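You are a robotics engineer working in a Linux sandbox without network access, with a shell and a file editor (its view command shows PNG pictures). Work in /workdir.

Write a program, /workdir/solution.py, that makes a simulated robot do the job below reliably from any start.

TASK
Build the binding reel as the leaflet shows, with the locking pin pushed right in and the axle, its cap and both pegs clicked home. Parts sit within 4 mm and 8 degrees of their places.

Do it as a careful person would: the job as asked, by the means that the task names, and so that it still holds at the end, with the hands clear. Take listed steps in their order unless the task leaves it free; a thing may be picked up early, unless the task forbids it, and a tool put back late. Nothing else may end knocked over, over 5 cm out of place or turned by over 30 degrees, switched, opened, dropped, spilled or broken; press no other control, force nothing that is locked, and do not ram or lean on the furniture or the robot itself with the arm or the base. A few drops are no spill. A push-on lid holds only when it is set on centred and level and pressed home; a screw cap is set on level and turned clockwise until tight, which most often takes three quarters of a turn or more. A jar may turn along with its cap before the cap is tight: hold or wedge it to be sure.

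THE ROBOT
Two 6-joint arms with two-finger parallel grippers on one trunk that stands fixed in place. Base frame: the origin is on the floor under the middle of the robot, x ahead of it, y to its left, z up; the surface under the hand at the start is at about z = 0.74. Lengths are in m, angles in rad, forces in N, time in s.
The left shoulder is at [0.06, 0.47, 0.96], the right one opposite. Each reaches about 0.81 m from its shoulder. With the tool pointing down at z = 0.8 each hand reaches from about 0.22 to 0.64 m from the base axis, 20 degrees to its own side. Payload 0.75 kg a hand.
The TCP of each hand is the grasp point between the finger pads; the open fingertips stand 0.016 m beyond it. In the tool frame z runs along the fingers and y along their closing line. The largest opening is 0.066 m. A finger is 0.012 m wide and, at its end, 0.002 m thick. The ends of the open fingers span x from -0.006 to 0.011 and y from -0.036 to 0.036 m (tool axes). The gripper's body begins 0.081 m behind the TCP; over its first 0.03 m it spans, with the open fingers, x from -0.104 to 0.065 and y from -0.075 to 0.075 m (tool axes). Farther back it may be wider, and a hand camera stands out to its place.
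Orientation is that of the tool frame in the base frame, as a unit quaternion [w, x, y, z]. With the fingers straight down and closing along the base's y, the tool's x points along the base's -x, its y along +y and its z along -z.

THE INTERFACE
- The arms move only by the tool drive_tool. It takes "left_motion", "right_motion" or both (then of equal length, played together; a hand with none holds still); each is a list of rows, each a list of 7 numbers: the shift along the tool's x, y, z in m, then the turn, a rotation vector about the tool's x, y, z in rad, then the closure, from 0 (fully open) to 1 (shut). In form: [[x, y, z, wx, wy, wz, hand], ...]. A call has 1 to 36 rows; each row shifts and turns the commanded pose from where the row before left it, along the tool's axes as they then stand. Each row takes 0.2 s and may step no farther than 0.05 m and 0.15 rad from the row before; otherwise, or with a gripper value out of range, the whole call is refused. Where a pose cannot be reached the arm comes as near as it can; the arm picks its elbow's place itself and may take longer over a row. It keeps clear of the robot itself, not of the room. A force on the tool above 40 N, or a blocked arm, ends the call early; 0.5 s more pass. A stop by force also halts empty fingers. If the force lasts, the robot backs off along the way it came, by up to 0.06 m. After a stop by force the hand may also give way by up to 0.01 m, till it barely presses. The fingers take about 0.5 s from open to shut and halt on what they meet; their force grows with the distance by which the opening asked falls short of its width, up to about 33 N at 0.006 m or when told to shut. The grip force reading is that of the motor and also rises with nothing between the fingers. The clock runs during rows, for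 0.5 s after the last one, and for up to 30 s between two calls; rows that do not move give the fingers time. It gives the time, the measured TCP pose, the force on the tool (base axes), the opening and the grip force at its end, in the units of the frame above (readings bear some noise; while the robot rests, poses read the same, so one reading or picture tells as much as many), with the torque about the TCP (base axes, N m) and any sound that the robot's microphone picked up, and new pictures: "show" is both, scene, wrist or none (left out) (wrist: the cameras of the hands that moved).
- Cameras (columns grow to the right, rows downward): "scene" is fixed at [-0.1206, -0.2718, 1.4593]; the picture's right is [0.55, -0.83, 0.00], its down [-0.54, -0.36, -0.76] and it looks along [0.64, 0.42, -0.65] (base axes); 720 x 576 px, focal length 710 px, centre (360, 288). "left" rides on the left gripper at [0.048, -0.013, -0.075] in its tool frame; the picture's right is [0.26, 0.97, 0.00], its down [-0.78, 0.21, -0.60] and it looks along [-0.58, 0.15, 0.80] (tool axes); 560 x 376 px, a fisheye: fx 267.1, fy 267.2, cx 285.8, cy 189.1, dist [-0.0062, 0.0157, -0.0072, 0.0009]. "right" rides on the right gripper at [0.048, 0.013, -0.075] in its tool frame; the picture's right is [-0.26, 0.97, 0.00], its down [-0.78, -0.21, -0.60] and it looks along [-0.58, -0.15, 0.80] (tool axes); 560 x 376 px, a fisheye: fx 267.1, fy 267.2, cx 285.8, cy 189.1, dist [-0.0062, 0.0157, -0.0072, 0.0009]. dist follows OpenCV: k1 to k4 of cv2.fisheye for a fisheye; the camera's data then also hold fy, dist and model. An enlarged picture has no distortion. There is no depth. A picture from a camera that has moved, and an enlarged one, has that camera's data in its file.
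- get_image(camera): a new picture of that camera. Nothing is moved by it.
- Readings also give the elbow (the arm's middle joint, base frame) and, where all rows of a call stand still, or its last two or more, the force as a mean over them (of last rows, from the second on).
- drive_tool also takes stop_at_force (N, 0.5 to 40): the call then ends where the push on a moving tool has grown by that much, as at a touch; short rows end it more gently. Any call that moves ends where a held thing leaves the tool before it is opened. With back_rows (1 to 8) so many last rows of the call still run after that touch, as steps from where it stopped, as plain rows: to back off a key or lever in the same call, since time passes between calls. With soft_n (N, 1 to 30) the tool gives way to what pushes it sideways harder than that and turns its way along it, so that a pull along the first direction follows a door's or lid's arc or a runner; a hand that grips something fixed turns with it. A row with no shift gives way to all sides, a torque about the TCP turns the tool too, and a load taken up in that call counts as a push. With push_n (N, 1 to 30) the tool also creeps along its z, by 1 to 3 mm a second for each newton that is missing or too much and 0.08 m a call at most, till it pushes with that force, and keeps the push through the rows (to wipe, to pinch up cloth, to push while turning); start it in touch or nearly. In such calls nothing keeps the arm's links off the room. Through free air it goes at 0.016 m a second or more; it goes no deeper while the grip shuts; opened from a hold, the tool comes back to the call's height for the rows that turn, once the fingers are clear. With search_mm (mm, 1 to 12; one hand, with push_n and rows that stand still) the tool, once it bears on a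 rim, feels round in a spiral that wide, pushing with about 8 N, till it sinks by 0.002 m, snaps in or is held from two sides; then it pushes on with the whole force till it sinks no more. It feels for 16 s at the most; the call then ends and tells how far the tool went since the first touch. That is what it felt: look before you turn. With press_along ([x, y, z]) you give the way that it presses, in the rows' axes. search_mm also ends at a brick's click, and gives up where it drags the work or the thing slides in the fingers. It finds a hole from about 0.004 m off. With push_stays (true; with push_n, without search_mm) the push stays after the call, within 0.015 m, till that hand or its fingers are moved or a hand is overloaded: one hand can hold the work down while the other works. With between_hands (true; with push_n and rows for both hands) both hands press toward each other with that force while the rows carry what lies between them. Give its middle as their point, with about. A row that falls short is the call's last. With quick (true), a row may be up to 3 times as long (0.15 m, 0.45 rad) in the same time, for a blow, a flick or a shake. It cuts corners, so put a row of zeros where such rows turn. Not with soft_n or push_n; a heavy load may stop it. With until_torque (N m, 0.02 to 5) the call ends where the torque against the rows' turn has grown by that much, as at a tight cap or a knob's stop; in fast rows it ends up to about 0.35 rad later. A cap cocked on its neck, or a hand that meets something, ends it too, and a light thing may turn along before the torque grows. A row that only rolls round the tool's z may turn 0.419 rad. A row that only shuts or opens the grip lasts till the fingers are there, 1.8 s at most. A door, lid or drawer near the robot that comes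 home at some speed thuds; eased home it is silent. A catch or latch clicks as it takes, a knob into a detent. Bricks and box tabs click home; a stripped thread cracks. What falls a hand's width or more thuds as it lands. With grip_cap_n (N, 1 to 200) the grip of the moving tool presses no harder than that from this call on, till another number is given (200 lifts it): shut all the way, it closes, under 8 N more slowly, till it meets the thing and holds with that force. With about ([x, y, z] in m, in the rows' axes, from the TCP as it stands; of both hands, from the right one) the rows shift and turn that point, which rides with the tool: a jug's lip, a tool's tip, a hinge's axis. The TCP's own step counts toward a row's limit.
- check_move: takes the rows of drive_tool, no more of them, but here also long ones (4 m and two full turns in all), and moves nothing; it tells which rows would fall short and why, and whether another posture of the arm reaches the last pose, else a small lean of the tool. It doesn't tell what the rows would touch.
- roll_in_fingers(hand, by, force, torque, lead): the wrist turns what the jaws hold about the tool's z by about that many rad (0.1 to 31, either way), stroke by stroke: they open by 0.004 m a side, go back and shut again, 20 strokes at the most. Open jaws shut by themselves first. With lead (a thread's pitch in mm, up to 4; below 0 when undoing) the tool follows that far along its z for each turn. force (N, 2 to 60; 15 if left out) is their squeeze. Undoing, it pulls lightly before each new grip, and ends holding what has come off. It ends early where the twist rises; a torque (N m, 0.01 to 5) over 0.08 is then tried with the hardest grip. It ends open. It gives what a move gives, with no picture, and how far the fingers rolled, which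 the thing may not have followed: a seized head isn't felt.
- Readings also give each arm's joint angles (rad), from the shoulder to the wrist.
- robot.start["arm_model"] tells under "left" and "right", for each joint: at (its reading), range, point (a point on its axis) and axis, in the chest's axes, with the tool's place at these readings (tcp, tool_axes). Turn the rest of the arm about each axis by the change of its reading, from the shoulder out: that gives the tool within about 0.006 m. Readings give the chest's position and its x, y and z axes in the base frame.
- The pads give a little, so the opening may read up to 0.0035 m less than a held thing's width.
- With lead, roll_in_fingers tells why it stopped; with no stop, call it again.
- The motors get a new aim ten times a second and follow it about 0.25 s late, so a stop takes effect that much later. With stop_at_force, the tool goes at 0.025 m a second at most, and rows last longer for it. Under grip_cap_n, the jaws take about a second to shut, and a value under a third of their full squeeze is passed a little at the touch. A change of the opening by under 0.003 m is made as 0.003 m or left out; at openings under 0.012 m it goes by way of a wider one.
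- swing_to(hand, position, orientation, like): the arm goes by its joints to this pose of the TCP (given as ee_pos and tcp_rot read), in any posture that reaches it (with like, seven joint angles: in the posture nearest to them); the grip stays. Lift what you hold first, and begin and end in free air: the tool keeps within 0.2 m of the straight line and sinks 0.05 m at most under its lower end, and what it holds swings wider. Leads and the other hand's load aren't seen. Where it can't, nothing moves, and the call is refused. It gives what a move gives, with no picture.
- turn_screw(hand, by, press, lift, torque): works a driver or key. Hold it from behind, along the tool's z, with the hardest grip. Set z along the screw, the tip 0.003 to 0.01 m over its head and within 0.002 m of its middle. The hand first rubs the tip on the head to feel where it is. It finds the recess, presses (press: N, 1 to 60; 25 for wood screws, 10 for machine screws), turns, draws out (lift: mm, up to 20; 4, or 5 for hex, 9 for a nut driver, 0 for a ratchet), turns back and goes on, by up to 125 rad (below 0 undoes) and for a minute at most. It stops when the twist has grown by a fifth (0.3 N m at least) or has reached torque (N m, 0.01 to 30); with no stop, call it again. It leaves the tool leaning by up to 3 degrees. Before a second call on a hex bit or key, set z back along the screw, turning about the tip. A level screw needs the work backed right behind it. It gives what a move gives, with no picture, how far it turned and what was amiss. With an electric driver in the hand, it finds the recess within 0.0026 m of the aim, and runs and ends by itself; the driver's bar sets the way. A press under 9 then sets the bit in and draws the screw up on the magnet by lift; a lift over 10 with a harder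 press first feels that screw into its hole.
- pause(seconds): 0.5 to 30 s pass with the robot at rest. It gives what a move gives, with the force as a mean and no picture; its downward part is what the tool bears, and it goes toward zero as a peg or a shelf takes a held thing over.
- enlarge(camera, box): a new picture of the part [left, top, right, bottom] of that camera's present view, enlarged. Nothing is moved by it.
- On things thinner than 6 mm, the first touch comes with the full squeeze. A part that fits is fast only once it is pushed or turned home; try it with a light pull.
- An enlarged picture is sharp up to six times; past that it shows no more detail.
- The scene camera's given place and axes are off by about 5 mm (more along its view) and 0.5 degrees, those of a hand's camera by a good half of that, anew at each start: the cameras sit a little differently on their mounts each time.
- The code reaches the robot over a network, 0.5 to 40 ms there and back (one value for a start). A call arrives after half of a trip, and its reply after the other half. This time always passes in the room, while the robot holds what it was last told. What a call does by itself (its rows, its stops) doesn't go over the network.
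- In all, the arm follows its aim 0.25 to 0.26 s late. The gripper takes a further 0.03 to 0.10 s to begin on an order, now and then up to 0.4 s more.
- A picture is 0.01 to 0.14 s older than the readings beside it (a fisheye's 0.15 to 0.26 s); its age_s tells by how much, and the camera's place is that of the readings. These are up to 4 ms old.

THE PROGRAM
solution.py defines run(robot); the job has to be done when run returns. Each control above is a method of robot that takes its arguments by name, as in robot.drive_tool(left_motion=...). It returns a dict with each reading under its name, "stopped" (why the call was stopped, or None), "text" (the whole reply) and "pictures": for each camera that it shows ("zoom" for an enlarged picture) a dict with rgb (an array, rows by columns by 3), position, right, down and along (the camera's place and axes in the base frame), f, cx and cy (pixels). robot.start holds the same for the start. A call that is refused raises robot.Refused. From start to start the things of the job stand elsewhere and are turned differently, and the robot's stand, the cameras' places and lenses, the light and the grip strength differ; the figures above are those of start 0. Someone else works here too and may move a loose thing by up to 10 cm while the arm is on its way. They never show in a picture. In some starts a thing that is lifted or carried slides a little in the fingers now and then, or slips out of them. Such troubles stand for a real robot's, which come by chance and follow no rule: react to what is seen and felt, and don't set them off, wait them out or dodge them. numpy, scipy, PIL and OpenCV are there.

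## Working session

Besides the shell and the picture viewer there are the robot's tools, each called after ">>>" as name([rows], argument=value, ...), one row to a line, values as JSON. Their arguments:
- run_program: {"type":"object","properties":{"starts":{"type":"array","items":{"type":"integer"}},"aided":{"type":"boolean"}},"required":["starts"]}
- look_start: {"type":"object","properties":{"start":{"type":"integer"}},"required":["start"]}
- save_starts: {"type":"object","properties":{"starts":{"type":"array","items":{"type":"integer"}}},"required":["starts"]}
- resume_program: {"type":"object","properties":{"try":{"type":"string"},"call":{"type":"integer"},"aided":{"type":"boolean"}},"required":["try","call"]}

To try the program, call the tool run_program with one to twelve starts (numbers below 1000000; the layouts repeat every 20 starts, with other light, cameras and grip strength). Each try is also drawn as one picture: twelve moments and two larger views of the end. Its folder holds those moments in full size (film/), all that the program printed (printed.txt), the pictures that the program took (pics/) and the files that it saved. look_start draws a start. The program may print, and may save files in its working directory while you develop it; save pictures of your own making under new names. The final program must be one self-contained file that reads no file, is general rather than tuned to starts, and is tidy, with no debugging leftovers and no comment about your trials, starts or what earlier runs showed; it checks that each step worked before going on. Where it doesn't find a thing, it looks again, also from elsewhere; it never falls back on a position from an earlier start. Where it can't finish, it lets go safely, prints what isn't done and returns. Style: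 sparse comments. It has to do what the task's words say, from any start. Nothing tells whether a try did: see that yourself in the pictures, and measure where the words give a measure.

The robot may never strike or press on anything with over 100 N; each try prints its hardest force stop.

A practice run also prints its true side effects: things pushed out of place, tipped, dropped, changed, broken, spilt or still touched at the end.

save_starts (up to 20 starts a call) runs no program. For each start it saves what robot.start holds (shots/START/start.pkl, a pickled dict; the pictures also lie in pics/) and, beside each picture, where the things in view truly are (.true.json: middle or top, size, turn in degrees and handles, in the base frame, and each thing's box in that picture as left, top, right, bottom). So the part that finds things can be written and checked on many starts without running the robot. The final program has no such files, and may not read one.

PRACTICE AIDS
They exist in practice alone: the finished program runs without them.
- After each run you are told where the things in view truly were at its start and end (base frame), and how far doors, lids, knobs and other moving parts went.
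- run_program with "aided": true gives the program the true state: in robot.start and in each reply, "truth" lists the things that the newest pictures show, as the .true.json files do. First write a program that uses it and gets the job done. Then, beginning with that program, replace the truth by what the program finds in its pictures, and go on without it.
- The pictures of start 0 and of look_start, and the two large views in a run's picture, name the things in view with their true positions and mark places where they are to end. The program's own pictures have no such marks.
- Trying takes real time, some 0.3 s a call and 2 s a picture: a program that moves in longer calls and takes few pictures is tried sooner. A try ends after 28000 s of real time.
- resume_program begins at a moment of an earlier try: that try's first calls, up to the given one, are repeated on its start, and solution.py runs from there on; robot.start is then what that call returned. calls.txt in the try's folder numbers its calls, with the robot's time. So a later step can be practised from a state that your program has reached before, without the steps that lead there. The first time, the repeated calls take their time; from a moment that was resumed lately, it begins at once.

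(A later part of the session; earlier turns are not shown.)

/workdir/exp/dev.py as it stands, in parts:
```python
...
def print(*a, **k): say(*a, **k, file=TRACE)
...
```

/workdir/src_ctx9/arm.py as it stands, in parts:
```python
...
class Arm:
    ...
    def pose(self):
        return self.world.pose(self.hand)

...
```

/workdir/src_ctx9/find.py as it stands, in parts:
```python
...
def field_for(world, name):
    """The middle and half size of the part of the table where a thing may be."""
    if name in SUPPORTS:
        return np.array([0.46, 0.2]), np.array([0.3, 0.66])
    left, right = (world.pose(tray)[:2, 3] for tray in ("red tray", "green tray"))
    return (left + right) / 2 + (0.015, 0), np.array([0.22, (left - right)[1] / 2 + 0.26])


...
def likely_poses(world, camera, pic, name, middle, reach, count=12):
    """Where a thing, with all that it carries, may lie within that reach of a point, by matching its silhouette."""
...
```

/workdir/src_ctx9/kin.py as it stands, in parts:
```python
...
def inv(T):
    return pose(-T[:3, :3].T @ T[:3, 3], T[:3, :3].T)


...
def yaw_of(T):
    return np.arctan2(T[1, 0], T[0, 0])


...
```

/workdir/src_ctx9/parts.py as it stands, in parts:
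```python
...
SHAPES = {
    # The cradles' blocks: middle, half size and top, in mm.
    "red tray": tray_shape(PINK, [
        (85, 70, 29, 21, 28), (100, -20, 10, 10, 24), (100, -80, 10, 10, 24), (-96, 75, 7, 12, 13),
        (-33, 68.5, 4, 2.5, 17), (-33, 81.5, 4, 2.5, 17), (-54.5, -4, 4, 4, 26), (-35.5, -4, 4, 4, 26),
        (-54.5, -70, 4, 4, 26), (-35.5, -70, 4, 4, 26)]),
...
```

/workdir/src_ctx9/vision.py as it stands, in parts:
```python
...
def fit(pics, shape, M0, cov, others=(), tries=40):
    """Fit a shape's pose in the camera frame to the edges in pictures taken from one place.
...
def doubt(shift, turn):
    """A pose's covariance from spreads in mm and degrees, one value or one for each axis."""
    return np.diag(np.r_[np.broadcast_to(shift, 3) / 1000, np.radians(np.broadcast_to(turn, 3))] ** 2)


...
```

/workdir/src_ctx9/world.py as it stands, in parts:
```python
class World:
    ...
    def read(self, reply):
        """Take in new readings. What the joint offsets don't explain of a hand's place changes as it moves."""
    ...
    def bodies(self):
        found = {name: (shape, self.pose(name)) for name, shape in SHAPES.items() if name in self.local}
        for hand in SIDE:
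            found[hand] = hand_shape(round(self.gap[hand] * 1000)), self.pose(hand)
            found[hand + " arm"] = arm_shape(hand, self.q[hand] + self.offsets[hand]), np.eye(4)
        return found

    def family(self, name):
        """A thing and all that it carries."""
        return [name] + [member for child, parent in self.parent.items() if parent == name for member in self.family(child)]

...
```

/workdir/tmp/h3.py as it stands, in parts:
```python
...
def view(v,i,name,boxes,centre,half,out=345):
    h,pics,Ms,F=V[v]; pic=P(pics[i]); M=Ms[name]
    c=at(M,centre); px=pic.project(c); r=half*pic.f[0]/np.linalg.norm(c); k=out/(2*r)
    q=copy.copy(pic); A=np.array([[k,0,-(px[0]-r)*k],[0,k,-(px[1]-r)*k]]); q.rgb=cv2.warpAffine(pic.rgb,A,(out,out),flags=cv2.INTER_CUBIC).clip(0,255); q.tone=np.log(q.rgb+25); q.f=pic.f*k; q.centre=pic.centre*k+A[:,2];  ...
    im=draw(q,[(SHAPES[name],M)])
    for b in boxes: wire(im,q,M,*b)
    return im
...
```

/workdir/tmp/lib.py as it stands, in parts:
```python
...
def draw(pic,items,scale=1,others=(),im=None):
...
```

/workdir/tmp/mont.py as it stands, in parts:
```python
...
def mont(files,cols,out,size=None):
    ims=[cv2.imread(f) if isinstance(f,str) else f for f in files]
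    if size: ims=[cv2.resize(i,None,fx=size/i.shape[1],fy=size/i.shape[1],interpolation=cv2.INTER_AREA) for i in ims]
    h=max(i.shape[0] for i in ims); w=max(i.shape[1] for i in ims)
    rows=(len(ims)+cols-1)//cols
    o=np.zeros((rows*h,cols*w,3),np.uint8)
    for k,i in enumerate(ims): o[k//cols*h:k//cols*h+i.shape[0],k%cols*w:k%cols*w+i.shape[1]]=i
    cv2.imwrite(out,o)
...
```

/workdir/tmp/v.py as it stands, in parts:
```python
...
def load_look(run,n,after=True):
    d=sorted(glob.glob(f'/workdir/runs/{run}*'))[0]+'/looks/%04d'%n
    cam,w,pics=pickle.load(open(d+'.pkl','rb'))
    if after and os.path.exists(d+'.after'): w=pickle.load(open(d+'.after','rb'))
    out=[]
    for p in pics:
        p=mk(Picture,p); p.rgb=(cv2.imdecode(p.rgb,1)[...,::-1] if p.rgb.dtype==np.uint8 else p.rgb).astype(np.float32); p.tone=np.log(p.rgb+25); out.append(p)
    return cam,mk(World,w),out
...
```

>>> run_program(starts=[100,101,102,103,104,105,106,107,108,109,110,111], aided=true)

```text
start 100: the program ran to its end; ended at 208 s after 72 calls; force stops 0; side effects: none; picture: runs/044_start100/film.png
truly, at the start (base frame, m): reel base middle [0.465, 0.23, 0.766], turned -24.0 degrees; reel post middle [0.579, 0.61, 0.808], turned -96.0 degrees; locking pin middle [0.432, 0.616, 0.757], turned -90.0 degrees; spacer middle [0.421, -0.079, 0.761], turned -161.0 degrees; plain disc middle [0.565, -0.047, 0.803], turned -164.0 degrees; binding roll middle [0.567, -0.114, 0.786], turned -161.0 degrees; crank disc middle [0.569, -0.195, 0.803], turned 92.0 degrees; guide bar middle [0.524, 0.49, 0.754], turned -90.0 degrees; reel axle middle [0.449, 0.513, 0.765], turned -91.0 degrees; axle cap middle [0.423, -0.161, 0.762], turned 95.0 degrees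; guide peg middle [0.594, 0.52, 0.776], turned -90.0 degrees; guide peg middle [0.594, 0.46, 0.776], turned -90.0 degrees; green parts tray middle [0.492, -0.13, 0.755], turned -89.0 degrees
truly, at the end (base frame, m): reel base middle [0.465, 0.23, 0.766], turned -24.0 degrees; reel post middle [0.579, 0.61, 0.808], turned -96.0 degrees; locking pin middle [0.432, 0.616, 0.757], turned -90.0 degrees; spacer middle [0.421, -0.079, 0.761], turned -161.0 degrees; plain disc middle [0.565, -0.047, 0.803], turned -164.0 degrees; binding roll middle [0.567, -0.114, 0.786], turned -161.0 degrees; crank disc middle [0.569, -0.195, 0.803], turned 92.0 degrees; guide bar middle [0.524, 0.49, 0.754], turned -90.0 degrees; reel axle middle [0.449, 0.513, 0.765], turned -91.0 degrees; axle cap middle [0.423, -0.161, 0.762], turned 95.0 degrees; guide peg middle [0.594, 0.52, 0.776], turned -90.0 degrees; guide peg middle [0.594, 0.46, 0.776], turned -90.0 degrees; red parts tray middle [0.494, 0.541, 0.754], turned -90.0 degrees
Giving up: the green tray is nowhere to be seen. Not in place: post, pin, axle, spacer, plain disc, roll, crank disc, cap, first peg, second peg, bar. END

start 101: the program ran to its end; ended at 1430 s after 900 calls; force stops 0; side effects: none; picture: runs/044_start101/film.png
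truly, at the start (base frame, m): reel base middle [0.451, 0.174, 0.766], turned 27.0 degrees; reel post middle [0.538, 0.56, 0.808], turned -99.0 degrees; locking pin middle [0.392, 0.573, 0.757], turned -93.0 degrees; spacer middle [0.383, -0.095, 0.761], turned -170.0 degrees; plain disc middle [0.53, -0.084, 0.803], turned -173.0 degrees; binding roll middle [0.522, -0.151, 0.786], turned -170.0 degrees; crank disc middle [0.512, -0.231, 0.803], turned 83.0 degrees; guide bar middle [0.468, 0.49, 0.754], turned -17.0 degrees; reel axle middle [0.403, 0.469, 0.765], turned -94.0 degrees; axle cap middle [0.373, -0.177, 0.762], turned 86.0 degrees; guide peg middle [0.548, 0.469, 0.776], turned -93.0 degrees; guide peg middle [0.545, 0.409, 0.776], turned -93.0 degrees; green parts tray middle [0.446, -0.156, 0.755], turned -97.0 degrees
truly, at the end (base frame, m): reel base middle [0.427, 0.123, 0.766], turned 174.0 degrees; reel post middle [0.503, 0.093, 0.822], turned -6.0 degrees; locking pin middle [0.504, 0.102, 0.778], turned 174.0 degrees; plain disc middle [0.464, 0.097, 0.861], turned 84.0 degrees; binding roll middle [0.444, 0.099, 0.86], turned 84.0 degrees; crank disc middle [0.411, 0.103, 0.859], turned 81.0 degrees; guide bar middle [0.459, 0.181, 0.798], turned -6.0 degrees; axle cap middle [0.409, 0.103, 0.86], turned 80.0 degrees; guide peg middle [0.484, 0.179, 0.778], turned -117.0 degrees; guide peg middle [0.432, 0.185, 0.778], turned 103.0 degrees; red parts tray middle [0.449, 0.495, 0.754], turned -93.0 degrees
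END

start 102: the program ran to its end; ended at 1186 s after 796 calls; force stops 0; side effects: none; picture: runs/044_start102/film.png
truly, at the start (base frame, m): reel base middle [0.41, 0.207, 0.766], turned 170.0 degrees; reel post middle [0.545, 0.542, 0.808], turned -111.0 degrees; locking pin middle [0.405, 0.586, 0.757], turned -106.0 degrees; spacer middle [0.359, -0.112, 0.761], turned -153.0 degrees; plain disc middle [0.497, -0.059, 0.803], turned -156.0 degrees; binding roll middle [0.508, -0.125, 0.786], turned -153.0 degrees; crank disc middle [0.522, -0.205, 0.803], turned 100.0 degrees; guide bar middle [0.442, 0.477, 0.754], turned -109.0 degrees; reel axle middle [0.394, 0.482, 0.765], turned -106.0 degrees; axle cap middle [0.373, -0.192, 0.762], turned 103.0 degrees; guide peg middle [0.535, 0.451, 0.776], turned -106.0 degrees; guide peg middle [0.519, 0.393, 0.776], turned -106.0 degrees; green parts tray middle [0.437, -0.151, 0.755], turned -80.0 degrees
truly, at the end (base frame, m): reel base middle [0.402, 0.148, 0.766], turned 173.0 degrees; reel post middle [0.478, 0.117, 0.822], turned -7.0 degrees; locking pin middle [0.479, 0.126, 0.778], turned 173.0 degrees; plain disc middle [0.438, 0.122, 0.86], turned 83.0 degrees; binding roll middle [0.418, 0.124, 0.86], turned 83.0 degrees; crank disc middle [0.385, 0.128, 0.859], turned 82.0 degrees; guide bar middle [0.434, 0.207, 0.798], turned 173.0 degrees; axle cap middle [0.384, 0.128, 0.86], turned 81.0 degrees; guide peg middle [0.459, 0.204, 0.778], turned 73.0 degrees; guide peg middle [0.407, 0.21, 0.778], turned 83.0 degrees; red parts tray middle [0.443, 0.497, 0.754], turned -106.0 degrees
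END

start 103: the program ran to its end; ended at 1347 s after 889 calls; force stops 0; side effects: none; picture: runs/044_start103/film.png
truly, at the start (base frame, m): reel base middle [0.545, 0.229, 0.766], turned 104.0 degrees; reel post middle [0.577, 0.607, 0.808], turned -101.0 degrees; locking pin middle [0.431, 0.625, 0.757], turned -95.0 degrees; spacer middle [0.412, -0.056, 0.761], turned -163.0 degrees; plain disc middle [0.557, -0.028, 0.803], turned -166.0 degrees; binding roll middle [0.557, -0.095, 0.786], turned -163.0 degrees; crank disc middle [0.556, -0.176, 0.803], turned 90.0 degrees; guide bar middle [0.511, 0.492, 0.754], turned -95.0 degrees; reel axle middle [0.439, 0.521, 0.765], turned -96.0 degrees; axle cap middle [0.411, -0.138, 0.762], turned 93.0 degrees; guide peg middle [0.584, 0.516, 0.776], turned -95.0 degrees; guide peg middle [0.578, 0.456, 0.776], turned -95.0 degrees; green parts tray middle [0.482, -0.108, 0.755], turned -90.0 degrees
truly, at the end (base frame, m): reel base middle [0.447, 0.138, 0.766], turned 175.0 degrees; reel post middle [0.524, 0.109, 0.822], turned -6.0 degrees; locking pin middle [0.525, 0.118, 0.778], turned 175.0 degrees; plain disc middle [0.484, 0.112, 0.861], turned 85.0 degrees; binding roll middle [0.464, 0.114, 0.86], turned 85.0 degrees; crank disc middle [0.431, 0.117, 0.859], turned 83.0 degrees; guide bar middle [0.478, 0.197, 0.798], turned -6.0 degrees; axle cap middle [0.43, 0.118, 0.86], turned 84.0 degrees; guide peg middle [0.503, 0.194, 0.778], turned -144.0 degrees; guide peg middle [0.452, 0.199, 0.778], turned -145.0 degrees; red parts tray middle [0.485, 0.544, 0.754], turned -95.0 degrees
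END

start 104: the program ran to its end; ended at 1431 s after 941 calls; force stops 0; side effects: none; picture: runs/044_start104/film.png
truly, at the start (base frame, m): reel base middle [0.451, 0.225, 0.766], turned -58.0 degrees; reel post middle [0.579, 0.61, 0.808], turned -96.0 degrees; locking pin middle [0.432, 0.615, 0.757], turned -90.0 degrees; spacer middle [0.415, -0.053, 0.761], turned -162.0 degrees; plain disc middle [0.559, -0.021, 0.803], turned -165.0 degrees; binding roll middle [0.56, -0.088, 0.786], turned -162.0 degrees; crank disc middle [0.562, -0.169, 0.803], turned 91.0 degrees; guide bar middle [0.524, 0.49, 0.754], turned -90.0 degrees; reel axle middle [0.449, 0.512, 0.765], turned -91.0 degrees; axle cap middle [0.416, -0.135, 0.762], turned 94.0 degrees; guide peg middle [0.594, 0.52, 0.776], turned -90.0 degrees; guide peg middle [0.594, 0.46, 0.776], turned -90.0 degrees; green parts tray middle [0.486, -0.104, 0.755], turned -89.0 degrees; red parts tray middle [0.494, 0.54, 0.754], turned -90.0 degrees
truly, at the end (base frame, m): reel base middle [0.458, 0.143, 0.766], turned 174.0 degrees; reel post middle [0.534, 0.112, 0.822], turned -7.0 degrees; locking pin middle [0.535, 0.121, 0.778], turned 174.0 degrees; plain disc middle [0.495, 0.116, 0.861], turned 84.0 degrees; binding roll middle [0.475, 0.119, 0.86], turned 83.0 degrees; crank disc middle [0.442, 0.122, 0.859], turned 83.0 degrees; guide bar middle [0.489, 0.201, 0.798], turned 174.0 degrees; axle cap middle [0.44, 0.123, 0.86], turned 82.0 degrees; guide peg middle [0.515, 0.198, 0.778], turned -127.0 degrees; guide peg middle [0.463, 0.204, 0.778], turned -136.0 degrees; red parts tray middle [0.494, 0.54, 0.754], turned -90.0 degrees
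Trying again: the base didn't slide as expected.
 END

start 105: the program ran to its end; ended at 1539 s after 981 calls; force stops 0; side effects: none; picture: runs/044_start105/film.png
truly, at the start (base frame, m): reel base middle [0.506, 0.109, 0.766], turned 45.0 degrees; reel post middle [0.58, 0.513, 0.808], turned -99.0 degrees; locking pin middle [0.434, 0.527, 0.757], turned -93.0 degrees; spacer middle [0.424, -0.138, 0.761], turned -163.0 degrees; plain disc middle [0.569, -0.109, 0.803], turned -166.0 degrees; binding roll middle [0.569, -0.176, 0.786], turned -163.0 degrees; crank disc middle [0.569, -0.257, 0.803], turned 90.0 degrees; guide bar middle [0.513, 0.421, 0.754], turned -129.0 degrees; reel axle middle [0.445, 0.423, 0.765], turned -94.0 degrees; axle cap middle [0.424, -0.22, 0.762], turned 93.0 degrees; guide peg middle [0.59, 0.422, 0.776], turned -93.0 degrees; guide peg middle [0.587, 0.363, 0.776], turned -93.0 degrees; green parts tray middle [0.494, -0.19, 0.755], turned -90.0 degrees
truly, at the end (base frame, m): reel base middle [0.455, 0.117, 0.766], turned 180.0 degrees; reel post middle [0.534, 0.095, 0.822], turned -1.0 degrees; locking pin middle [0.535, 0.104, 0.778], turned -179.0 degrees; spacer middle [0.508, 0.095, 0.861], turned 86.0 degrees; plain disc middle [0.494, 0.095, 0.86], turned 90.0 degrees; binding roll middle [0.474, 0.095, 0.86], turned 90.0 degrees; crank disc middle [0.441, 0.095, 0.859], turned 88.0 degrees; guide bar middle [0.481, 0.178, 0.798], turned 180.0 degrees; axle cap middle [0.44, 0.096, 0.86], turned 87.0 degrees; guide peg middle [0.506, 0.179, 0.778], turned -110.0 degrees; guide peg middle [0.454, 0.179, 0.778], turned 147.0 degrees; red parts tray middle [0.491, 0.448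, 0.754], turned -93.0 degrees
END

start 106: the program ran to its end; ended at 1167 s after 783 calls; force stops 0; side effects: none; picture: runs/044_start106/film.png
truly, at the start (base frame, m): reel base middle [0.478, 0.187, 0.766], turned 119.0 degrees; reel post middle [0.529, 0.56, 0.808], turned -95.0 degrees; locking pin middle [0.382, 0.565, 0.757], turned -90.0 degrees; spacer middle [0.368, -0.096, 0.761], turned -158.0 degrees; plain disc middle [0.51, -0.056, 0.803], turned -161.0 degrees; binding roll middle [0.515, -0.123, 0.786], turned -158.0 degrees; crank disc middle [0.521, -0.204, 0.803], turned 95.0 degrees; guide bar middle [0.441, 0.494, 0.754], turned -104.0 degrees; reel axle middle [0.399, 0.462, 0.765], turned -91.0 degrees; axle cap middle [0.374, -0.178, 0.762], turned 98.0 degrees; guide peg middle [0.544, 0.47, 0.776], turned -90.0 degrees; guide peg middle [0.544, 0.41, 0.776], turned -90.0 degrees; green parts tray middle [0.442, -0.143, 0.755], turned -86.0 degrees; red parts tray middle [0.444, 0.49, 0.754], turned -90.0 degrees
truly, at the end (base frame, m): reel base middle [0.416, 0.108, 0.766], turned 169.0 degrees; reel post middle [0.489, 0.071, 0.822], turned -10.0 degrees; locking pin middle [0.492, 0.08, 0.778], turned 170.0 degrees; plain disc middle [0.451, 0.078, 0.861], turned 78.0 degrees; binding roll middle [0.432, 0.082, 0.86], turned 76.0 degrees; crank disc middle [0.399, 0.089, 0.859], turned 74.0 degrees; guide bar middle [0.453, 0.163, 0.798], turned 168.0 degrees; axle cap middle [0.397, 0.089, 0.86], turned 76.0 degrees; guide peg middle [0.478, 0.158, 0.778], turned -127.0 degrees; guide peg middle [0.427, 0.168, 0.778], turned 107.0 degrees; red parts tray middle [0.443, 0.49, 0.754], turned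 -90.0 degrees
END

start 107: the program ran to its end; ended at 1810 s after 1089 calls; force stops 0; side effects: none; picture: runs/044_start107/film.png
truly, at the start (base frame, m): reel base middle [0.533, 0.214, 0.766], turned -110.0 degrees; reel post middle [0.58, 0.611, 0.808], turned -101.0 degrees; locking pin middle [0.434, 0.629, 0.757], turned -95.0 degrees; spacer middle [0.414, -0.083, 0.761], turned -162.0 degrees; plain disc middle [0.558, -0.053, 0.803], turned -165.0 degrees; binding roll middle [0.559, -0.12, 0.786], turned -162.0 degrees; crank disc middle [0.56, -0.201, 0.803], turned 91.0 degrees; guide bar middle [0.511, 0.552, 0.754], turned -86.0 degrees; reel axle middle [0.442, 0.525, 0.765], turned -96.0 degrees; axle cap middle [0.415, -0.165, 0.762], turned 94.0 degrees; guide peg middle [0.587, 0.52, 0.776], turned -95.0 degrees; guide peg middle [0.581, 0.46, 0.776], turned -95.0 degrees; green parts tray middle [0.484, -0.134, 0.755], turned -89.0 degrees
truly, at the end (base frame, m): reel base middle [0.456, 0.118, 0.766], turned 177.0 degrees; reel post middle [0.534, 0.092, 0.822], turned -3.0 degrees; locking pin middle [0.535, 0.101, 0.778], turned 177.0 degrees; plain disc middle [0.494, 0.094, 0.86], turned 87.0 degrees; binding roll middle [0.474, 0.095, 0.86], turned 87.0 degrees; crank disc middle [0.441, 0.097, 0.859], turned 86.0 degrees; guide bar middle [0.485, 0.178, 0.798], turned 177.0 degrees; axle cap middle [0.44, 0.097, 0.86], turned 84.0 degrees; guide peg middle [0.51, 0.177, 0.778], turned -141.0 degrees; guide peg middle [0.458, 0.179, 0.778], turned -120.0 degrees; red parts tray middle [0.489, 0.549, 0.754], turned -95.0 degrees
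Trying again: the base didn't slide as expected.
 END

start 108: the program ran to its end; ended at 1317 s after 863 calls; force stops 0; side effects: none; picture: runs/044_start108/film.png
truly, at the start (base frame, m): reel base middle [0.428, 0.116, 0.766], turned 142.0 degrees; reel post middle [0.524, 0.511, 0.808], turned -98.0 degrees; locking pin middle [0.377, 0.521, 0.757], turned -92.0 degrees; spacer middle [0.374, -0.138, 0.761], turned -163.0 degrees; plain disc middle [0.519, -0.109, 0.803], turned -166.0 degrees; binding roll middle [0.519, -0.176, 0.786], turned -163.0 degrees; crank disc middle [0.519, -0.257, 0.803], turned 90.0 degrees; guide bar middle [0.475, 0.457, 0.754], turned 20.0 degrees; reel axle middle [0.391, 0.417, 0.765], turned -93.0 degrees; axle cap middle [0.374, -0.22, 0.762], turned 93.0 degrees; guide peg middle [0.536, 0.42, 0.776], turned -92.0 degrees; guide peg middle [0.534, 0.36, 0.776], turned -92.0 degrees; green parts tray middle [0.444, -0.19, 0.755], turned -90.0 degrees
truly, at the end (base frame, m): reel base middle [0.404, 0.102, 0.766], turned 179.0 degrees; reel post middle [0.482, 0.079, 0.822], turned -1.0 degrees; locking pin middle [0.483, 0.088, 0.778], turned 179.0 degrees; plain disc middle [0.444, 0.08, 0.861], turned 88.0 degrees; binding roll middle [0.424, 0.08, 0.86], turned 86.0 degrees; crank disc middle [0.39, 0.081, 0.859], turned 82.0 degrees; guide bar middle [0.43, 0.163, 0.798], turned -2.0 degrees; reel axle middle [0.433, 0.08, 0.861], turned -91.0 degrees; axle cap middle [0.388, 0.081, 0.86], turned 87.0 degrees; guide peg middle [0.455, 0.163, 0.778], turned 109.0 degrees; guide peg middle [0.403, 0.164, 0.778], turned 125.0 degrees; red parts tray middle [0.435, 0.444, 0.754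], turned -92.0 degrees
END

start 109: the program ran to its end; ended at 1406 s after 880 calls; force stops 1, the hardest at 40 N; side effects: none; picture: runs/044_start109/film.png
truly, at the start (base frame, m): reel base middle [0.434, 0.262, 0.766], turned -86.0 degrees; reel post middle [0.529, 0.66, 0.808], turned -96.0 degrees; locking pin middle [0.382, 0.665, 0.757], turned -90.0 degrees; spacer middle [0.372, 0.011, 0.761], turned -164.0 degrees; plain disc middle [0.517, 0.038, 0.803], turned -167.0 degrees; binding roll middle [0.516, -0.029, 0.786], turned -164.0 degrees; crank disc middle [0.515, -0.11, 0.803], turned 89.0 degrees; guide bar middle [0.474, 0.588, 0.754], turned -99.0 degrees; reel axle middle [0.399, 0.562, 0.765], turned -91.0 degrees; axle cap middle [0.37, -0.071, 0.762], turned 92.0 degrees; guide peg middle [0.544, 0.57, 0.776], turned -90.0 degrees; guide peg middle [0.544, 0.51, 0.776], turned -90.0 degrees; green parts tray middle [0.441, -0.042, 0.755], turned -91.0 degrees; binding reel leaflet middle [0.748, 0.219, 0.873], turned -81.0 degrees; red parts tray middle [0.444, 0.59, 0.754], turned -90.0 degrees
truly, at the end (base frame, m): reel base middle [0.379, 0.212, 0.766], turned -177.0 degrees; reel post middle [0.459, 0.194, 0.822], turned 2.0 degrees; locking pin middle [0.459, 0.203, 0.778], turned -177.0 degrees; plain disc middle [0.419, 0.192, 0.86], turned 92.0 degrees; binding roll middle [0.399, 0.191, 0.86], turned 93.0 degrees; crank disc middle [0.366, 0.19, 0.859], turned 92.0 degrees; guide bar middle [0.401, 0.276, 0.798], turned -177.0 degrees; axle cap middle [0.365, 0.19, 0.86], turned 92.0 degrees; guide peg middle [0.426, 0.277, 0.778], turned 84.0 degrees; guide peg middle [0.375, 0.274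, 0.778], turned 114.0 degrees; red parts tray middle [0.443, 0.59, 0.754], turned -90.0 degrees
Trying again: the base didn't slide as expected.
 Trying again: the base didn't slide as expected.
 Trying again: the left hand lost its load.
 END

start 110: the program ran to its end; ended at 889 s after 496 calls; force stops 0; side effects: none; picture: runs/044_start110/film.png
truly, at the start (base frame, m): reel base middle [0.426, 0.271, 0.766], turned -59.0 degrees; reel post middle [0.479, 0.66, 0.808], turned -96.0 degrees; locking pin middle [0.332, 0.665, 0.757], turned -90.0 degrees; spacer middle [0.32, 0.009, 0.761], turned -165.0 degrees; plain disc middle [0.466, 0.032, 0.803], turned -168.0 degrees; binding roll middle [0.463, -0.035, 0.786], turned -165.0 degrees; crank disc middle [0.459, -0.116, 0.803], turned 88.0 degrees; guide bar middle [0.407, 0.606, 0.754], turned -95.0 degrees; reel axle middle [0.349, 0.562, 0.765], turned -91.0 degrees; axle cap middle [0.316, -0.072, 0.762], turned 91.0 degrees; guide peg middle [0.494, 0.57, 0.776], turned -90.0 degrees; guide peg middle [0.494, 0.51, 0.776], turned -90.0 degrees; binding reel leaflet middle [0.7, 0.281, 0.873], turned -89.0 degrees; green parts tray middle [0.387, -0.046, 0.755], turned -93.0 degrees; red parts tray middle [0.394, 0.59, 0.754], turned -90.0 degrees
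truly, at the end (base frame, m): reel base middle [0.339, 0.201, 0.766], turned -177.0 degrees; reel post middle [0.419, 0.183, 0.822], turned 3.0 degrees; locking pin middle [0.42, 0.192, 0.778], turned -178.0 degrees; spacer middle [0.392, 0.181, 0.861], turned 91.0 degrees; plain disc middle [0.38, 0.18, 0.861], turned 85.0 degrees; binding roll middle [0.463, -0.035, 0.786], turned 177.0 degrees; crank disc middle [0.459, -0.116, 0.803], turned 88.0 degrees; guide bar middle [0.406, 0.606, 0.754], turned -96.0 degrees; reel axle middle [0.37, 0.18, 0.861], turned 90.0 degrees; axle cap middle [0.316, -0.073, 0.762], turned 175.0 degrees; guide peg middle [0.493, 0.57, 0.776], turned -90.0 degrees; guide peg middle [0.493, 0.51, 0.776], turned -90.0 degrees; red parts tray middle [0.393, 0.59, 0.754], turned -90.0 degrees
Trying again: the right arm was stopped: stopped in row 6 (right hand): the arm was blocked; the commanded pose is now the measured one.
 Trying again: the roll lies where the fingers can't take it.
 Trying again: the roll lies where the fingers can't take it.
 Giving up: the roll lies where the fingers can't take it. Not in place: roll, crank disc, cap, first peg, second peg, bar.
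 END

start 111: the program ran to its end; ended at 1370 s after 851 calls; force stops 1, the hardest at 40 N; side effects: none; picture: runs/044_start111/film.png
truly, at the start (base frame, m): reel base middle [0.456, 0.289, 0.766], turned -78.0 degrees; reel post middle [0.529, 0.66, 0.808], turned -96.0 degrees; locking pin middle [0.382, 0.665, 0.757], turned -90.0 degrees; spacer middle [0.366, -0.025, 0.761], turned -171.0 degrees; plain disc middle [0.514, -0.016, 0.803], turned -173.0 degrees; binding roll middle [0.505, -0.082, 0.786], turned -171.0 degrees; crank disc middle [0.494, -0.162, 0.803], turned 83.0 degrees; guide bar middle [0.464, 0.584, 0.754], turned -84.0 degrees; reel axle middle [0.399, 0.562, 0.765], turned -91.0 degrees; axle cap middle [0.355, -0.106, 0.762], turned 85.0 degrees; guide peg middle [0.544, 0.57, 0.776], turned -90.0 degrees; guide peg middle [0.544, 0.51, 0.776], turned -90.0 degrees; green parts tray middle [0.428, -0.086, 0.755], turned -98.0 degrees; binding reel leaflet middle [0.763, 0.275, 0.873], turned -79.0 degrees
truly, at the end (base frame, m): reel base middle [0.378, 0.155, 0.766], turned 175.0 degrees; reel post middle [0.455, 0.126, 0.822], turned -5.0 degrees; locking pin middle [0.456, 0.135, 0.778], turned 175.0 degrees; plain disc middle [0.416, 0.129, 0.86], turned 86.0 degrees; binding roll middle [0.396, 0.131, 0.86], turned 84.0 degrees; crank disc middle [0.363, 0.134, 0.859], turned 83.0 degrees; guide bar middle [0.408, 0.214, 0.798], turned -5.0 degrees; axle cap middle [0.361, 0.134, 0.86], turned 82.0 degrees; guide peg middle [0.434, 0.212, 0.778], turned 95.0 degrees; guide peg middle [0.382, 0.216, 0.778], turned 86.0 degrees; red parts tray middle [0.442, 0.59, 0.754], turned -90.0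 degrees
Trying again: the right arm was stopped: stopped in row 2 (right hand): the force on the tool passed its limit at 40 N (the readings are from after th Trying again: the left arm was stopped: stopped in row 4 (left hand): the arm was blocked (hand on the other arm); the commanded pose is now the measu END
```

```bash
cd /workdir; ls runs | tail -12; head -30 runs/044_start100/trace.txt | cut -c1-220; echo; grep -n "stopped\|Trying\|blocked" runs/044_start1*/trace.txt | cut -c1-330
```

```text
044_start100
044_start101
044_start102
044_start103
044_start104
044_start105
044_start106
044_start107
044_start108
044_start109
044_start110
044_start111
 #4 l: left 0.79/0.52/520 5.9mm 0.6d
 #8 r: right 0.88/0.71/604 1.7mm 0.9d
SEARCH green tray (0.45, -0.1)
 #12 find s green tray True 0.82/0.72/140 [ 494. -127.  758.] true [0.492, -0.13, 0.755] 0
 #16 r: 
 #18 find r green tray False true [0.492, -0.13, 0.755] 0
 #21 r: 
 #23 find r green tray False true [0.492, -0.13, 0.755] 0
 #26 find r green tray False true [0.492, -0.13, 0.755] 0
 #29 find r green tray False true [0.492, -0.13, 0.755] 0
 #32 find r green tray False true [0.492, -0.13, 0.755] 0
 #35 find r green tray False true [0.492, -0.13, 0.755] 0
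 #38 find r green tray False true [0.492, -0.13, 0.755] 0
 #41 find r green tray False true [0.492, -0.13, 0.755] 0
 #44 find r green tray False true [0.492, -0.13, 0.755] 0
 #48 find r green tray False true [0.492, -0.13, 0.755] 0
 #51 find l green tray False true [0.492, -0.13, 0.755] 0
 #54 find l green tray False true [0.492, -0.13, 0.755] 0
 #57 find l green tray False true [0.492, -0.13, 0.755] 0
 #60 find l green tray False true [0.492, -0.13, 0.755] 0
 #63 find l green tray False true [0.492, -0.13, 0.755] 0
 #66 find l green tray False true [0.492, -0.13, 0.755] 0
Giving up: the green tray is nowhere to be seen. Not in place: post, pin, axle, spacer, plain disc, roll, crank disc, cap, first peg, second peg, bar.
== end call 72 t 208.4 real 462 cpu 79

runs/044_start101/trace.txt:42:   #99 drive_tool ['stopped in row 12 (left hand): the arm was blocked (hand on something outside); the commanded pose is now the measured one'] stopped in row 12 (left hand): the arm was blocked (hand on something outside); the commanded pose is now the measured one
runs/044_start104/trace.txt:51:Trying again: the base didn't slide as expected.
runs/044_start105/trace.txt:42:   #102 drive_tool ['stopped in row 13 (left hand): the arm was blocked (hand on something outside); the commanded pose is now the measured one'] stopped in row 13 (left hand): the arm was blocked (hand on something outside); the commanded pose is now the measured one
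runs/044_start107/trace.txt:97:   #229 drive_tool ['stopped in row 8 (left hand): the arm was blocked (hand on something outside); the commanded pose is now the measured one'] stopped in row 8 (left hand): the arm was blocked (hand on something outside); the commanded pose is now the measured one
runs/044_start107/trace.txt:128:   #300 drive_tool ['stopped in row 13 (left hand): the arm was blocked (hand on something outside); the commanded pose is now the measured one'] stopped in row 13 (left hand): the arm was blocked (hand on something outside); the commanded pose is now the measured one
runs/044_start107/trace.txt:132:Trying again: the base didn't slide as expected.
runs/044_start109/trace.txt:26:   #63 drive_tool ['stopped in row 5 (left hand): the force on the tool passed its limit at 40 N (the readings are from after the stop); the commanded pose is now the measured one'] stopped in row 5 (left hand): the force on the tool passed its limit at 40 N (the readings are from after the stop); 
runs/044_start109/trace.txt:30:Trying again: the base didn't slide as expected.
runs/044_start109/trace.txt:45:Trying again: the base didn't slide as expected.
runs/044_start109/trace.txt:180:   #384 drive_tool ['heard: thud', 'stopped in row 36 (left hand): the held thing left the tool; the commanded pose is now the measured one'] stopped in row 36 (left hand): the held thing left the tool; the commanded pose is now the measured one
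runs/044_start109/trace.txt:181:Trying again: the left hand lost its load.
runs/044_start110/trace.txt:166:   #347 drive_tool ['stopped in row 6 (right hand): the arm was blocked (hand on something outside); the commanded pose is now the measured one'] stopped in row 6 (right hand): the arm was blocked (hand on something outside); the commanded pose is now the measured one
runs/044_start110/trace.txt:167:Trying again: the right arm was stopped: stopped in row 6 (right hand): the arm was blocked (hand on something outside); the commanded pose is now the measured one.
runs/044_start110/trace.txt:169:   #352 drive_tool ['stopped in row 6 (right hand): the arm was blocked; the commanded pose is now the measured one'] stopped in row 6 (right hand): the arm was blocked; the commanded pose is now the measured one
runs/044_start110/trace.txt:170:Trying again: the right arm was stopped: stopped in row 6 (right hand): the arm was blocked; the commanded pose is now the measured one.
runs/044_start110/trace.txt:238:Trying again: the roll lies where the fingers can't take it.
runs/044_start110/trace.txt:239:Trying again: the roll lies where the fingers can't take it.
runs/044_start111/trace.txt:161:   #348 drive_tool ['stopped in row 2 (right hand): the force on the tool passed its limit at 40 N (the readings are from after the stop) (hand on the other arm); the commanded pose is now the measured one'] stopped in row 2 (right hand): the force on the tool passed its limit at 40 N (the reading
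runs/044_start111/trace.txt:162:Trying again: the right arm was stopped: stopped in row 2 (right hand): the force on the tool passed its limit at 40 N (the readings are from after the stop) (hand on the other arm); the commanded pose is now the measured one.
runs/044_start111/trace.txt:168:   #361 drive_tool ['stopped in row 4 (left hand): the arm was blocked (hand on the other arm); the commanded pose is now the measured one'] stopped in row 4 (left hand): the arm was blocked (hand on the other arm); the commanded pose is now the measured one
runs/044_start111/trace.txt:169:Trying again: the left arm was stopped: stopped in row 4 (left hand): the arm was blocked (hand on the other arm); the commanded pose is now the measured one.
```

```bash
cd /workdir; for s in 101 102 103 104 105 106 107 108 109 111; do echo "-- $s"; grep "TRUE" runs/044_start$s/trace.txt | cut -c1-90 | awk '{printf "%s | ", $0} END {print ""}' | sed 's/  TRUE //g; s/ base \[[^|]*|/|/g; s/  */ /g'; tail -1 runs/044_start$s/trace.txt; done
```

```text
-- 101
post age 0 [-0.81 0.68 -0. ] tilt 90| pin age 0 [0.13 0.73 0. ] tilt 90| axle age 0 [ 2.53 0.04 -1. ] tilt 91| spacer age 0 [ 3.14 -0.17 -1. ] tilt 91| plain disc age 0 [ 3.18 0.09 -1. ] tilt 92| roll age 0 [24.48 -0.59 -2. ] tilt 91| crank disc age 0 [ 2.52 -0.44 -3. ] tilt 91| cap age 0 [ 2.41 -0.23 -2. ] tilt 91| first peg age 0 [ -37.46 -234.77 -2. ] tilt 0| second peg age 0 [ 0.5 -0.08 0. ] tilt 1| bar age 0 [-1.76 0.97 0.05] tilt 1| 
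== end call 900 t 1429.7 real 2721 cpu 324
-- 102
post age 0 [-0.33 0.38 -0. ] tilt 90| pin age 0 [-1.21 0.2 0. ] tilt 90| axle age 0 [ 2.15 -0.48 -1. ] tilt 91| spacer age 0 [ 1.65 -0.18 -1. ] tilt 91| plain disc age 0 [ 3.79 -0.46 -1. ] tilt 90| roll age 0 [24.1 -0.55 -2. ] tilt 91| crank disc age 0 [ 2.14 -0.2 -3. ] tilt 91| cap age 0 [ 2.03 0.04 -2. ] tilt 91| first peg age 0 [ -35.28 -195.31 -2. ] tilt 0| second peg age 0 [ 0.59 -0.15 0. ] tilt 0| bar age 0 [-0.57 -0.46 0.05] tilt 0| 
== end call 796 t 1186.1 real 2454 cpu 264
-- 103
post age 0 [-0.32 1.09 -0. ] tilt 90| pin age 0 [0.47 1.12 0. ] tilt 90| axle age 0 [ 1.93 0.46 -1. ] tilt 91| spacer age 0 [ 1.54 0.54 -1. ] tilt 91| plain disc age 0 [ 2.57 0.68 -1. ] tilt 90| roll age 0 [18.7 0.83 -2. ] tilt 91| crank disc age 0 [ 2.81 0.31 -3. ] tilt 91| cap age 0 [ 1.79 -0.59 -2. ] tilt 91| first peg age 0 [ -52.79 -266.21 -2. ] tilt 0| second peg age 0 [-0.58 -0.11 0. ] tilt 1| bar age 0 [-1.74 0.52 0.05] tilt 1| 
== end call 889 t 1346.6 real 2600 cpu 275
-- 104
post age 0 [ 0.18 0.78 -0. ] tilt 90| pin age 0 [0.13 0.73 0. ] tilt 90| axle age 0 [ 2.43 1.04 -1. ] tilt 91| spacer age 0 [ 1.05 0.62 -1. ] tilt 91| plain disc age 0 [ 2.08 0.98 -1. ] tilt 89| roll age 0 [24.37 0.4 -2. ] tilt 91| crank disc age 0 [ 1.42 0.45 -3. ] tilt 91| cap age 0 [ 2.41 -0.23 -2. ] tilt 91| first peg age 0 [ -52.12 -267.48 -2. ] tilt 0| second peg age 0 [ 0.5 -0.08 0. ] tilt 0| bar age 0 [-0.77 1.08 0.05] tilt 1| 
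== end call 941 t 1431.1 real 2752 cpu 309
-- 105
post age 0 [-0. 1. -0.] tilt 90| pin age 0 [ 1. -0. 0.] tilt 90| axle age 0 [ 2. 0. -1.] tilt 91| spacer age 0 [ 2.7 0. -1. ] tilt 91| plain disc age 0 [ 1.7 0. -1. ] tilt 92| roll age 0 [16.7 0. -2. ] tilt 91| crank disc age 0 [ 1.7 0. -3. ] tilt 91| cap age 0 [ 1.6 -1. -2. ] tilt 91| first peg age 0 [ -81. -183. -2.] tilt 0| second peg age 0 [-1. -1. 0.] tilt 1| bar age 0 [-2. 1. 0.05] tilt 0| 
== end call 981 t 1539.2 real 2843 cpu 311
-- 106
post age 0 [ 0.11 1.18 -0. ] tilt 90| pin age 0 [1.04 0.17 0. ] tilt 90| axle age 0 [ 2.12 0.72 -1. ] tilt 91| spacer age 0 [ 3.42 0.83 -1. ] tilt 91| plain disc age 0 [ 2.6 0.96 -1. ] tilt 92| roll age 0 [19.27 0.96 -2. ] tilt 91| crank disc age 0 [ 2.55 1.07 -3. ] tilt 91| cap age 0 [ 1.43 1.26 -2. ] tilt 91| first peg age 0 [ -17.04 -258.68 -2. ] tilt 0| second peg age 0 [-0.18 0.21 0. ] tilt 0| bar age 0 [-1.83 0.95 0.05] tilt 0| 
== end call 783 t 1167.1 real 2355 cpu 253
-- 107
post age 0 [-0.3 0.83 -0. ] tilt 90| pin age 0 [0.17 0.84 0. ] tilt 90| axle age 0 [ 1.78 0.45 -1. ] tilt 91| spacer age 0 [ 1.46 0.3 -1. ] tilt 91| plain disc age 0 [ 1.5 -0.07 -1. ] tilt 90| roll age 0 [23.54 0.13 -2. ] tilt 91| crank disc age 0 [ 2.53 0.75 -3. ] tilt 91| cap age 0 [ 1.48 -0.19 -2. ] tilt 91| first peg age 0 [ -56.93 -286.07 -2. ] tilt 0| second peg age 0 [-0.8 0.98 0. ] tilt 2| bar age 0 [-1.82 0.56 0.05] tilt 0| 
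== end call 1089 t 1809.6 real 3263 cpu 377
-- 108
post age 0 [ 0.61 -0.38 -0. ] tilt 90| pin age 0 [ 0.77 -0.38 0. ] tilt 90| axle age 0 [ 2.62 -0.51 -1. ] tilt 91| spacer age 0 [ 3.32 -0.88 -1. ] tilt 91| plain disc age 0 [ 2.32 -0.68 -1. ] tilt 91| roll age 0 [21.32 -0. -2. ] tilt 91| crank disc age 0 [ 1.33 -0.78 -3. ] tilt 91| cap age 0 [ 2.23 -0.72 -2. ] tilt 91| first peg age 0 [ -73.46 -199.19 -2. ] tilt 0| second peg age 0 [1.08 0.04 0. ] tilt 1| bar age 0 [-0.93 0.56 0.05] tilt 0| 
== end call 863 t 1317.1 real 2688 cpu 289
-- 109
post age 0 [ 0.05 0.21 -0. ] tilt 90| pin age 0 [0.58 0.17 0. ] tilt 90| axle age 0 [ 2.09 -0.4 -1. ] tilt 91| spacer age 0 [ 1.82 0.75 -1. ] tilt 89| plain disc age 0 [ 1.8 0.12 -1. ] tilt 92| roll age 0 [18.86 0.18 -2. ] tilt 91| crank disc age 0 [ 3.88 0.24 -3. ] tilt 91| cap age 0 [ 1.73 -0.76 -2. ] tilt 91| first peg age 0 [-130.37 -226.96 -2. ] tilt 0| second peg age 0 [-1.25 -0.12 0. ] tilt 1| bar age 0 [-1.32 -0.76 0.05] tilt 0| 
== end call 880 t 1406.0 real 2693 cpu 334
-- 111
post age 0 [ 0.77 0.18 -0. ] tilt 90| pin age 0 [0.55 0.13 0. ] tilt 90| axle age 0 [ 1.93 0.46 -1. ] tilt 91| spacer age 0 [ 1.54 0.54 -1. ] tilt 91| plain disc age 0 [ 1.58 0.59 -1. ] tilt 91| roll age 0 [18.7 0.83 -2. ] tilt 91| crank disc age 0 [ 1.81 0.23 -3. ] tilt 91| cap age 0 [ 1.71 0.4 -2. ] tilt 91| first peg age 0 [ -83.43 -306.03 -2. ] tilt 0| second peg age 0 [-0.67 0.88 1. ] tilt 1| bar age 0 [-0.74 0.61 0.05] tilt 0| 
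== end call 851 t 1369.9 real 2679 cpu 311
```

```bash
cd /workdir; rm -f tmp/a.png; python3 tmp/v.py 044_start100 460 18:0r 18:1r 23:0r 26:0r 48:0r 12:0r; python3 - <<'EOF'
exec(open('/workdir/tmp/v.py').read().split("if __na"+"me__")[0])
import glob
for f in sorted(glob.glob('/workdir/runs/044_start100/pics/*'))[:12]: print(f)
EOF
```

```text
/workdir/runs/044_start100/pics/000_left.json
/workdir/runs/044_start100/pics/000_left.png
/workdir/runs/044_start100/pics/000_right.json
/workdir/runs/044_start100/pics/000_right.png
/workdir/runs/044_start100/pics/000_scene.json
/workdir/runs/044_start100/pics/000_scene.png
/workdir/runs/044_start100/pics/003_left.json
/workdir/runs/044_start100/pics/003_left.png
/workdir/runs/044_start100/pics/004_zoom.json
/workdir/runs/044_start100/pics/004_zoom.png
/workdir/runs/044_start100/pics/007_right.json
/workdir/runs/044_start100/pics/007_right.png
```

View /workdir/tmp/a.png

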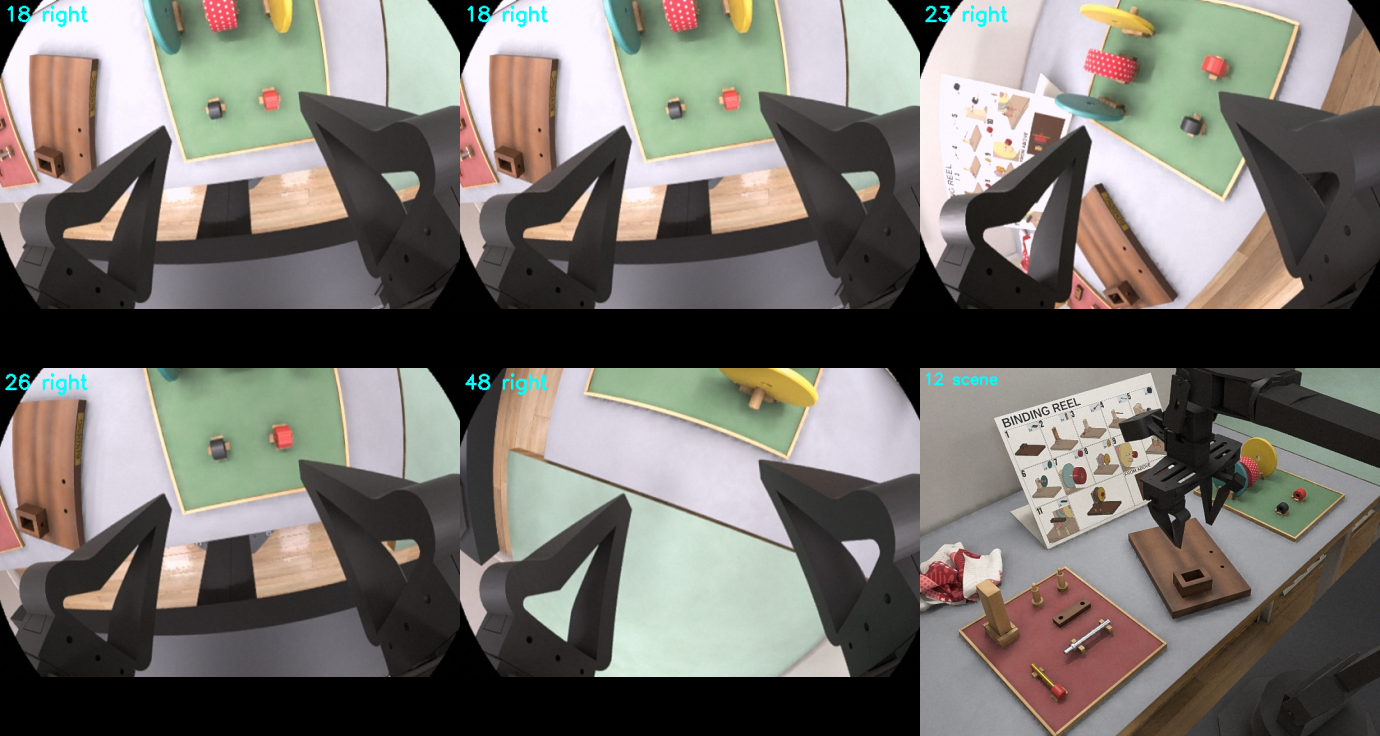

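```bash
cd /workdir; cat > tmp/f13.py <<'EOF'
exec(open('/workdir/tmp/v.py').read().split("if __na"+"me__")[0])
run,name=sys.argv[1],sys.argv[2]; ims=[]
for n in map(int,sys.argv[3:]):
    cam,W,pics=load_look(run,n,False); view=inv(W.pose(cam+' camera')); shape=SHAPES[name]
    others={o:(s,view@T) for o,(s,T) in W.bodies().items()}; load={m:inv(others[name][1])@others.pop(m)[1] for m in W.family(name)[::-1]}
    for score,T in likely_poses(W,cam,pics[0],name,*field_for(W,name))[:3]:
        around=[*others.values(),*[(SHAPES[m],view@T@load[m]) for m in load if m!=name]]
        f=fit(pics,shape,view@T,doubt((8,8,10),3),around)
        print(n,'score %.2f'%score,T[:3,3],np.degrees(yaw_of(T)).round(),f and '%.2f/%.2f/%.0f'%(f.share,f.firm,f.support))
        if f and len(ims)<len(sys.argv)-3 and score>.3: ims.append(draw(pics[0],[(shape,f.pose)],2,around)); break
mont(ims,2,'/workdir/tmp/a.png',700)
EOF
rm -f tmp/a.png; python3 tmp/f13.py 044_start100 "green tray" 18 23; python3 - <<'EOF'
exec(open('/workdir/tmp/v.py').read().split("if __na"+"me__")[0])
cam,W,pics=load_look('044_start100',18,False); p=pics[0].rgb
print(p[100,385:405].round()); print(cv2.cvtColor(p[100:101,385:405]/255,cv2.COLOR_RGB2HSV))
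EOF
```

```text
18 score 0.69 [ 0.51 -0.11  0.74] 0.0 0.22/0.00/90
23 score 0.66 [ 0.49 -0.09  0.74] 0.0 0.31/0.09/106
[[168. 198. 160.]
 [167. 197. 159.]
 [166. 196. 158.]
 [167. 197. 159.]
 [166. 196. 158.]
 [164. 194. 158.]
 [163. 193. 157.]
 [161. 193. 156.]
 [159. 191. 154.]
 [158. 188. 150.]
 [167. 181. 145.]
 [171. 168. 125.]
 [224. 206. 158.]
 [254. 246. 197.]
 [255. 243. 201.]
 [244. 227. 201.]
 [211. 196. 189.]
 [210. 199. 205.]
 [209. 204. 211.]
 [209. 203. 215.]]
[[[107.37   0.19   0.78]
  [107.37   0.19   0.77]
  [107.37   0.19   0.77]
  [107.37   0.19   0.77]
  [107.37   0.19   0.77]
  [110.     0.19   0.76]
  [110.     0.19   0.76]
  [111.89   0.19   0.76]
  [111.89   0.19   0.75]
  [107.37   0.2    0.74]
  [ 83.33   0.2    0.71]
  [ 56.09   0.27   0.67]
  [ 43.64   0.29   0.88]
  [ 51.58   0.22   1.  ]
  [ 46.67   0.21   1.  ]
  [ 36.28   0.18   0.96]
  [ 19.09   0.1    0.83]
  [327.27   0.05   0.82]
  [282.86   0.03   0.83]
  [270.     0.06   0.84]]]
```

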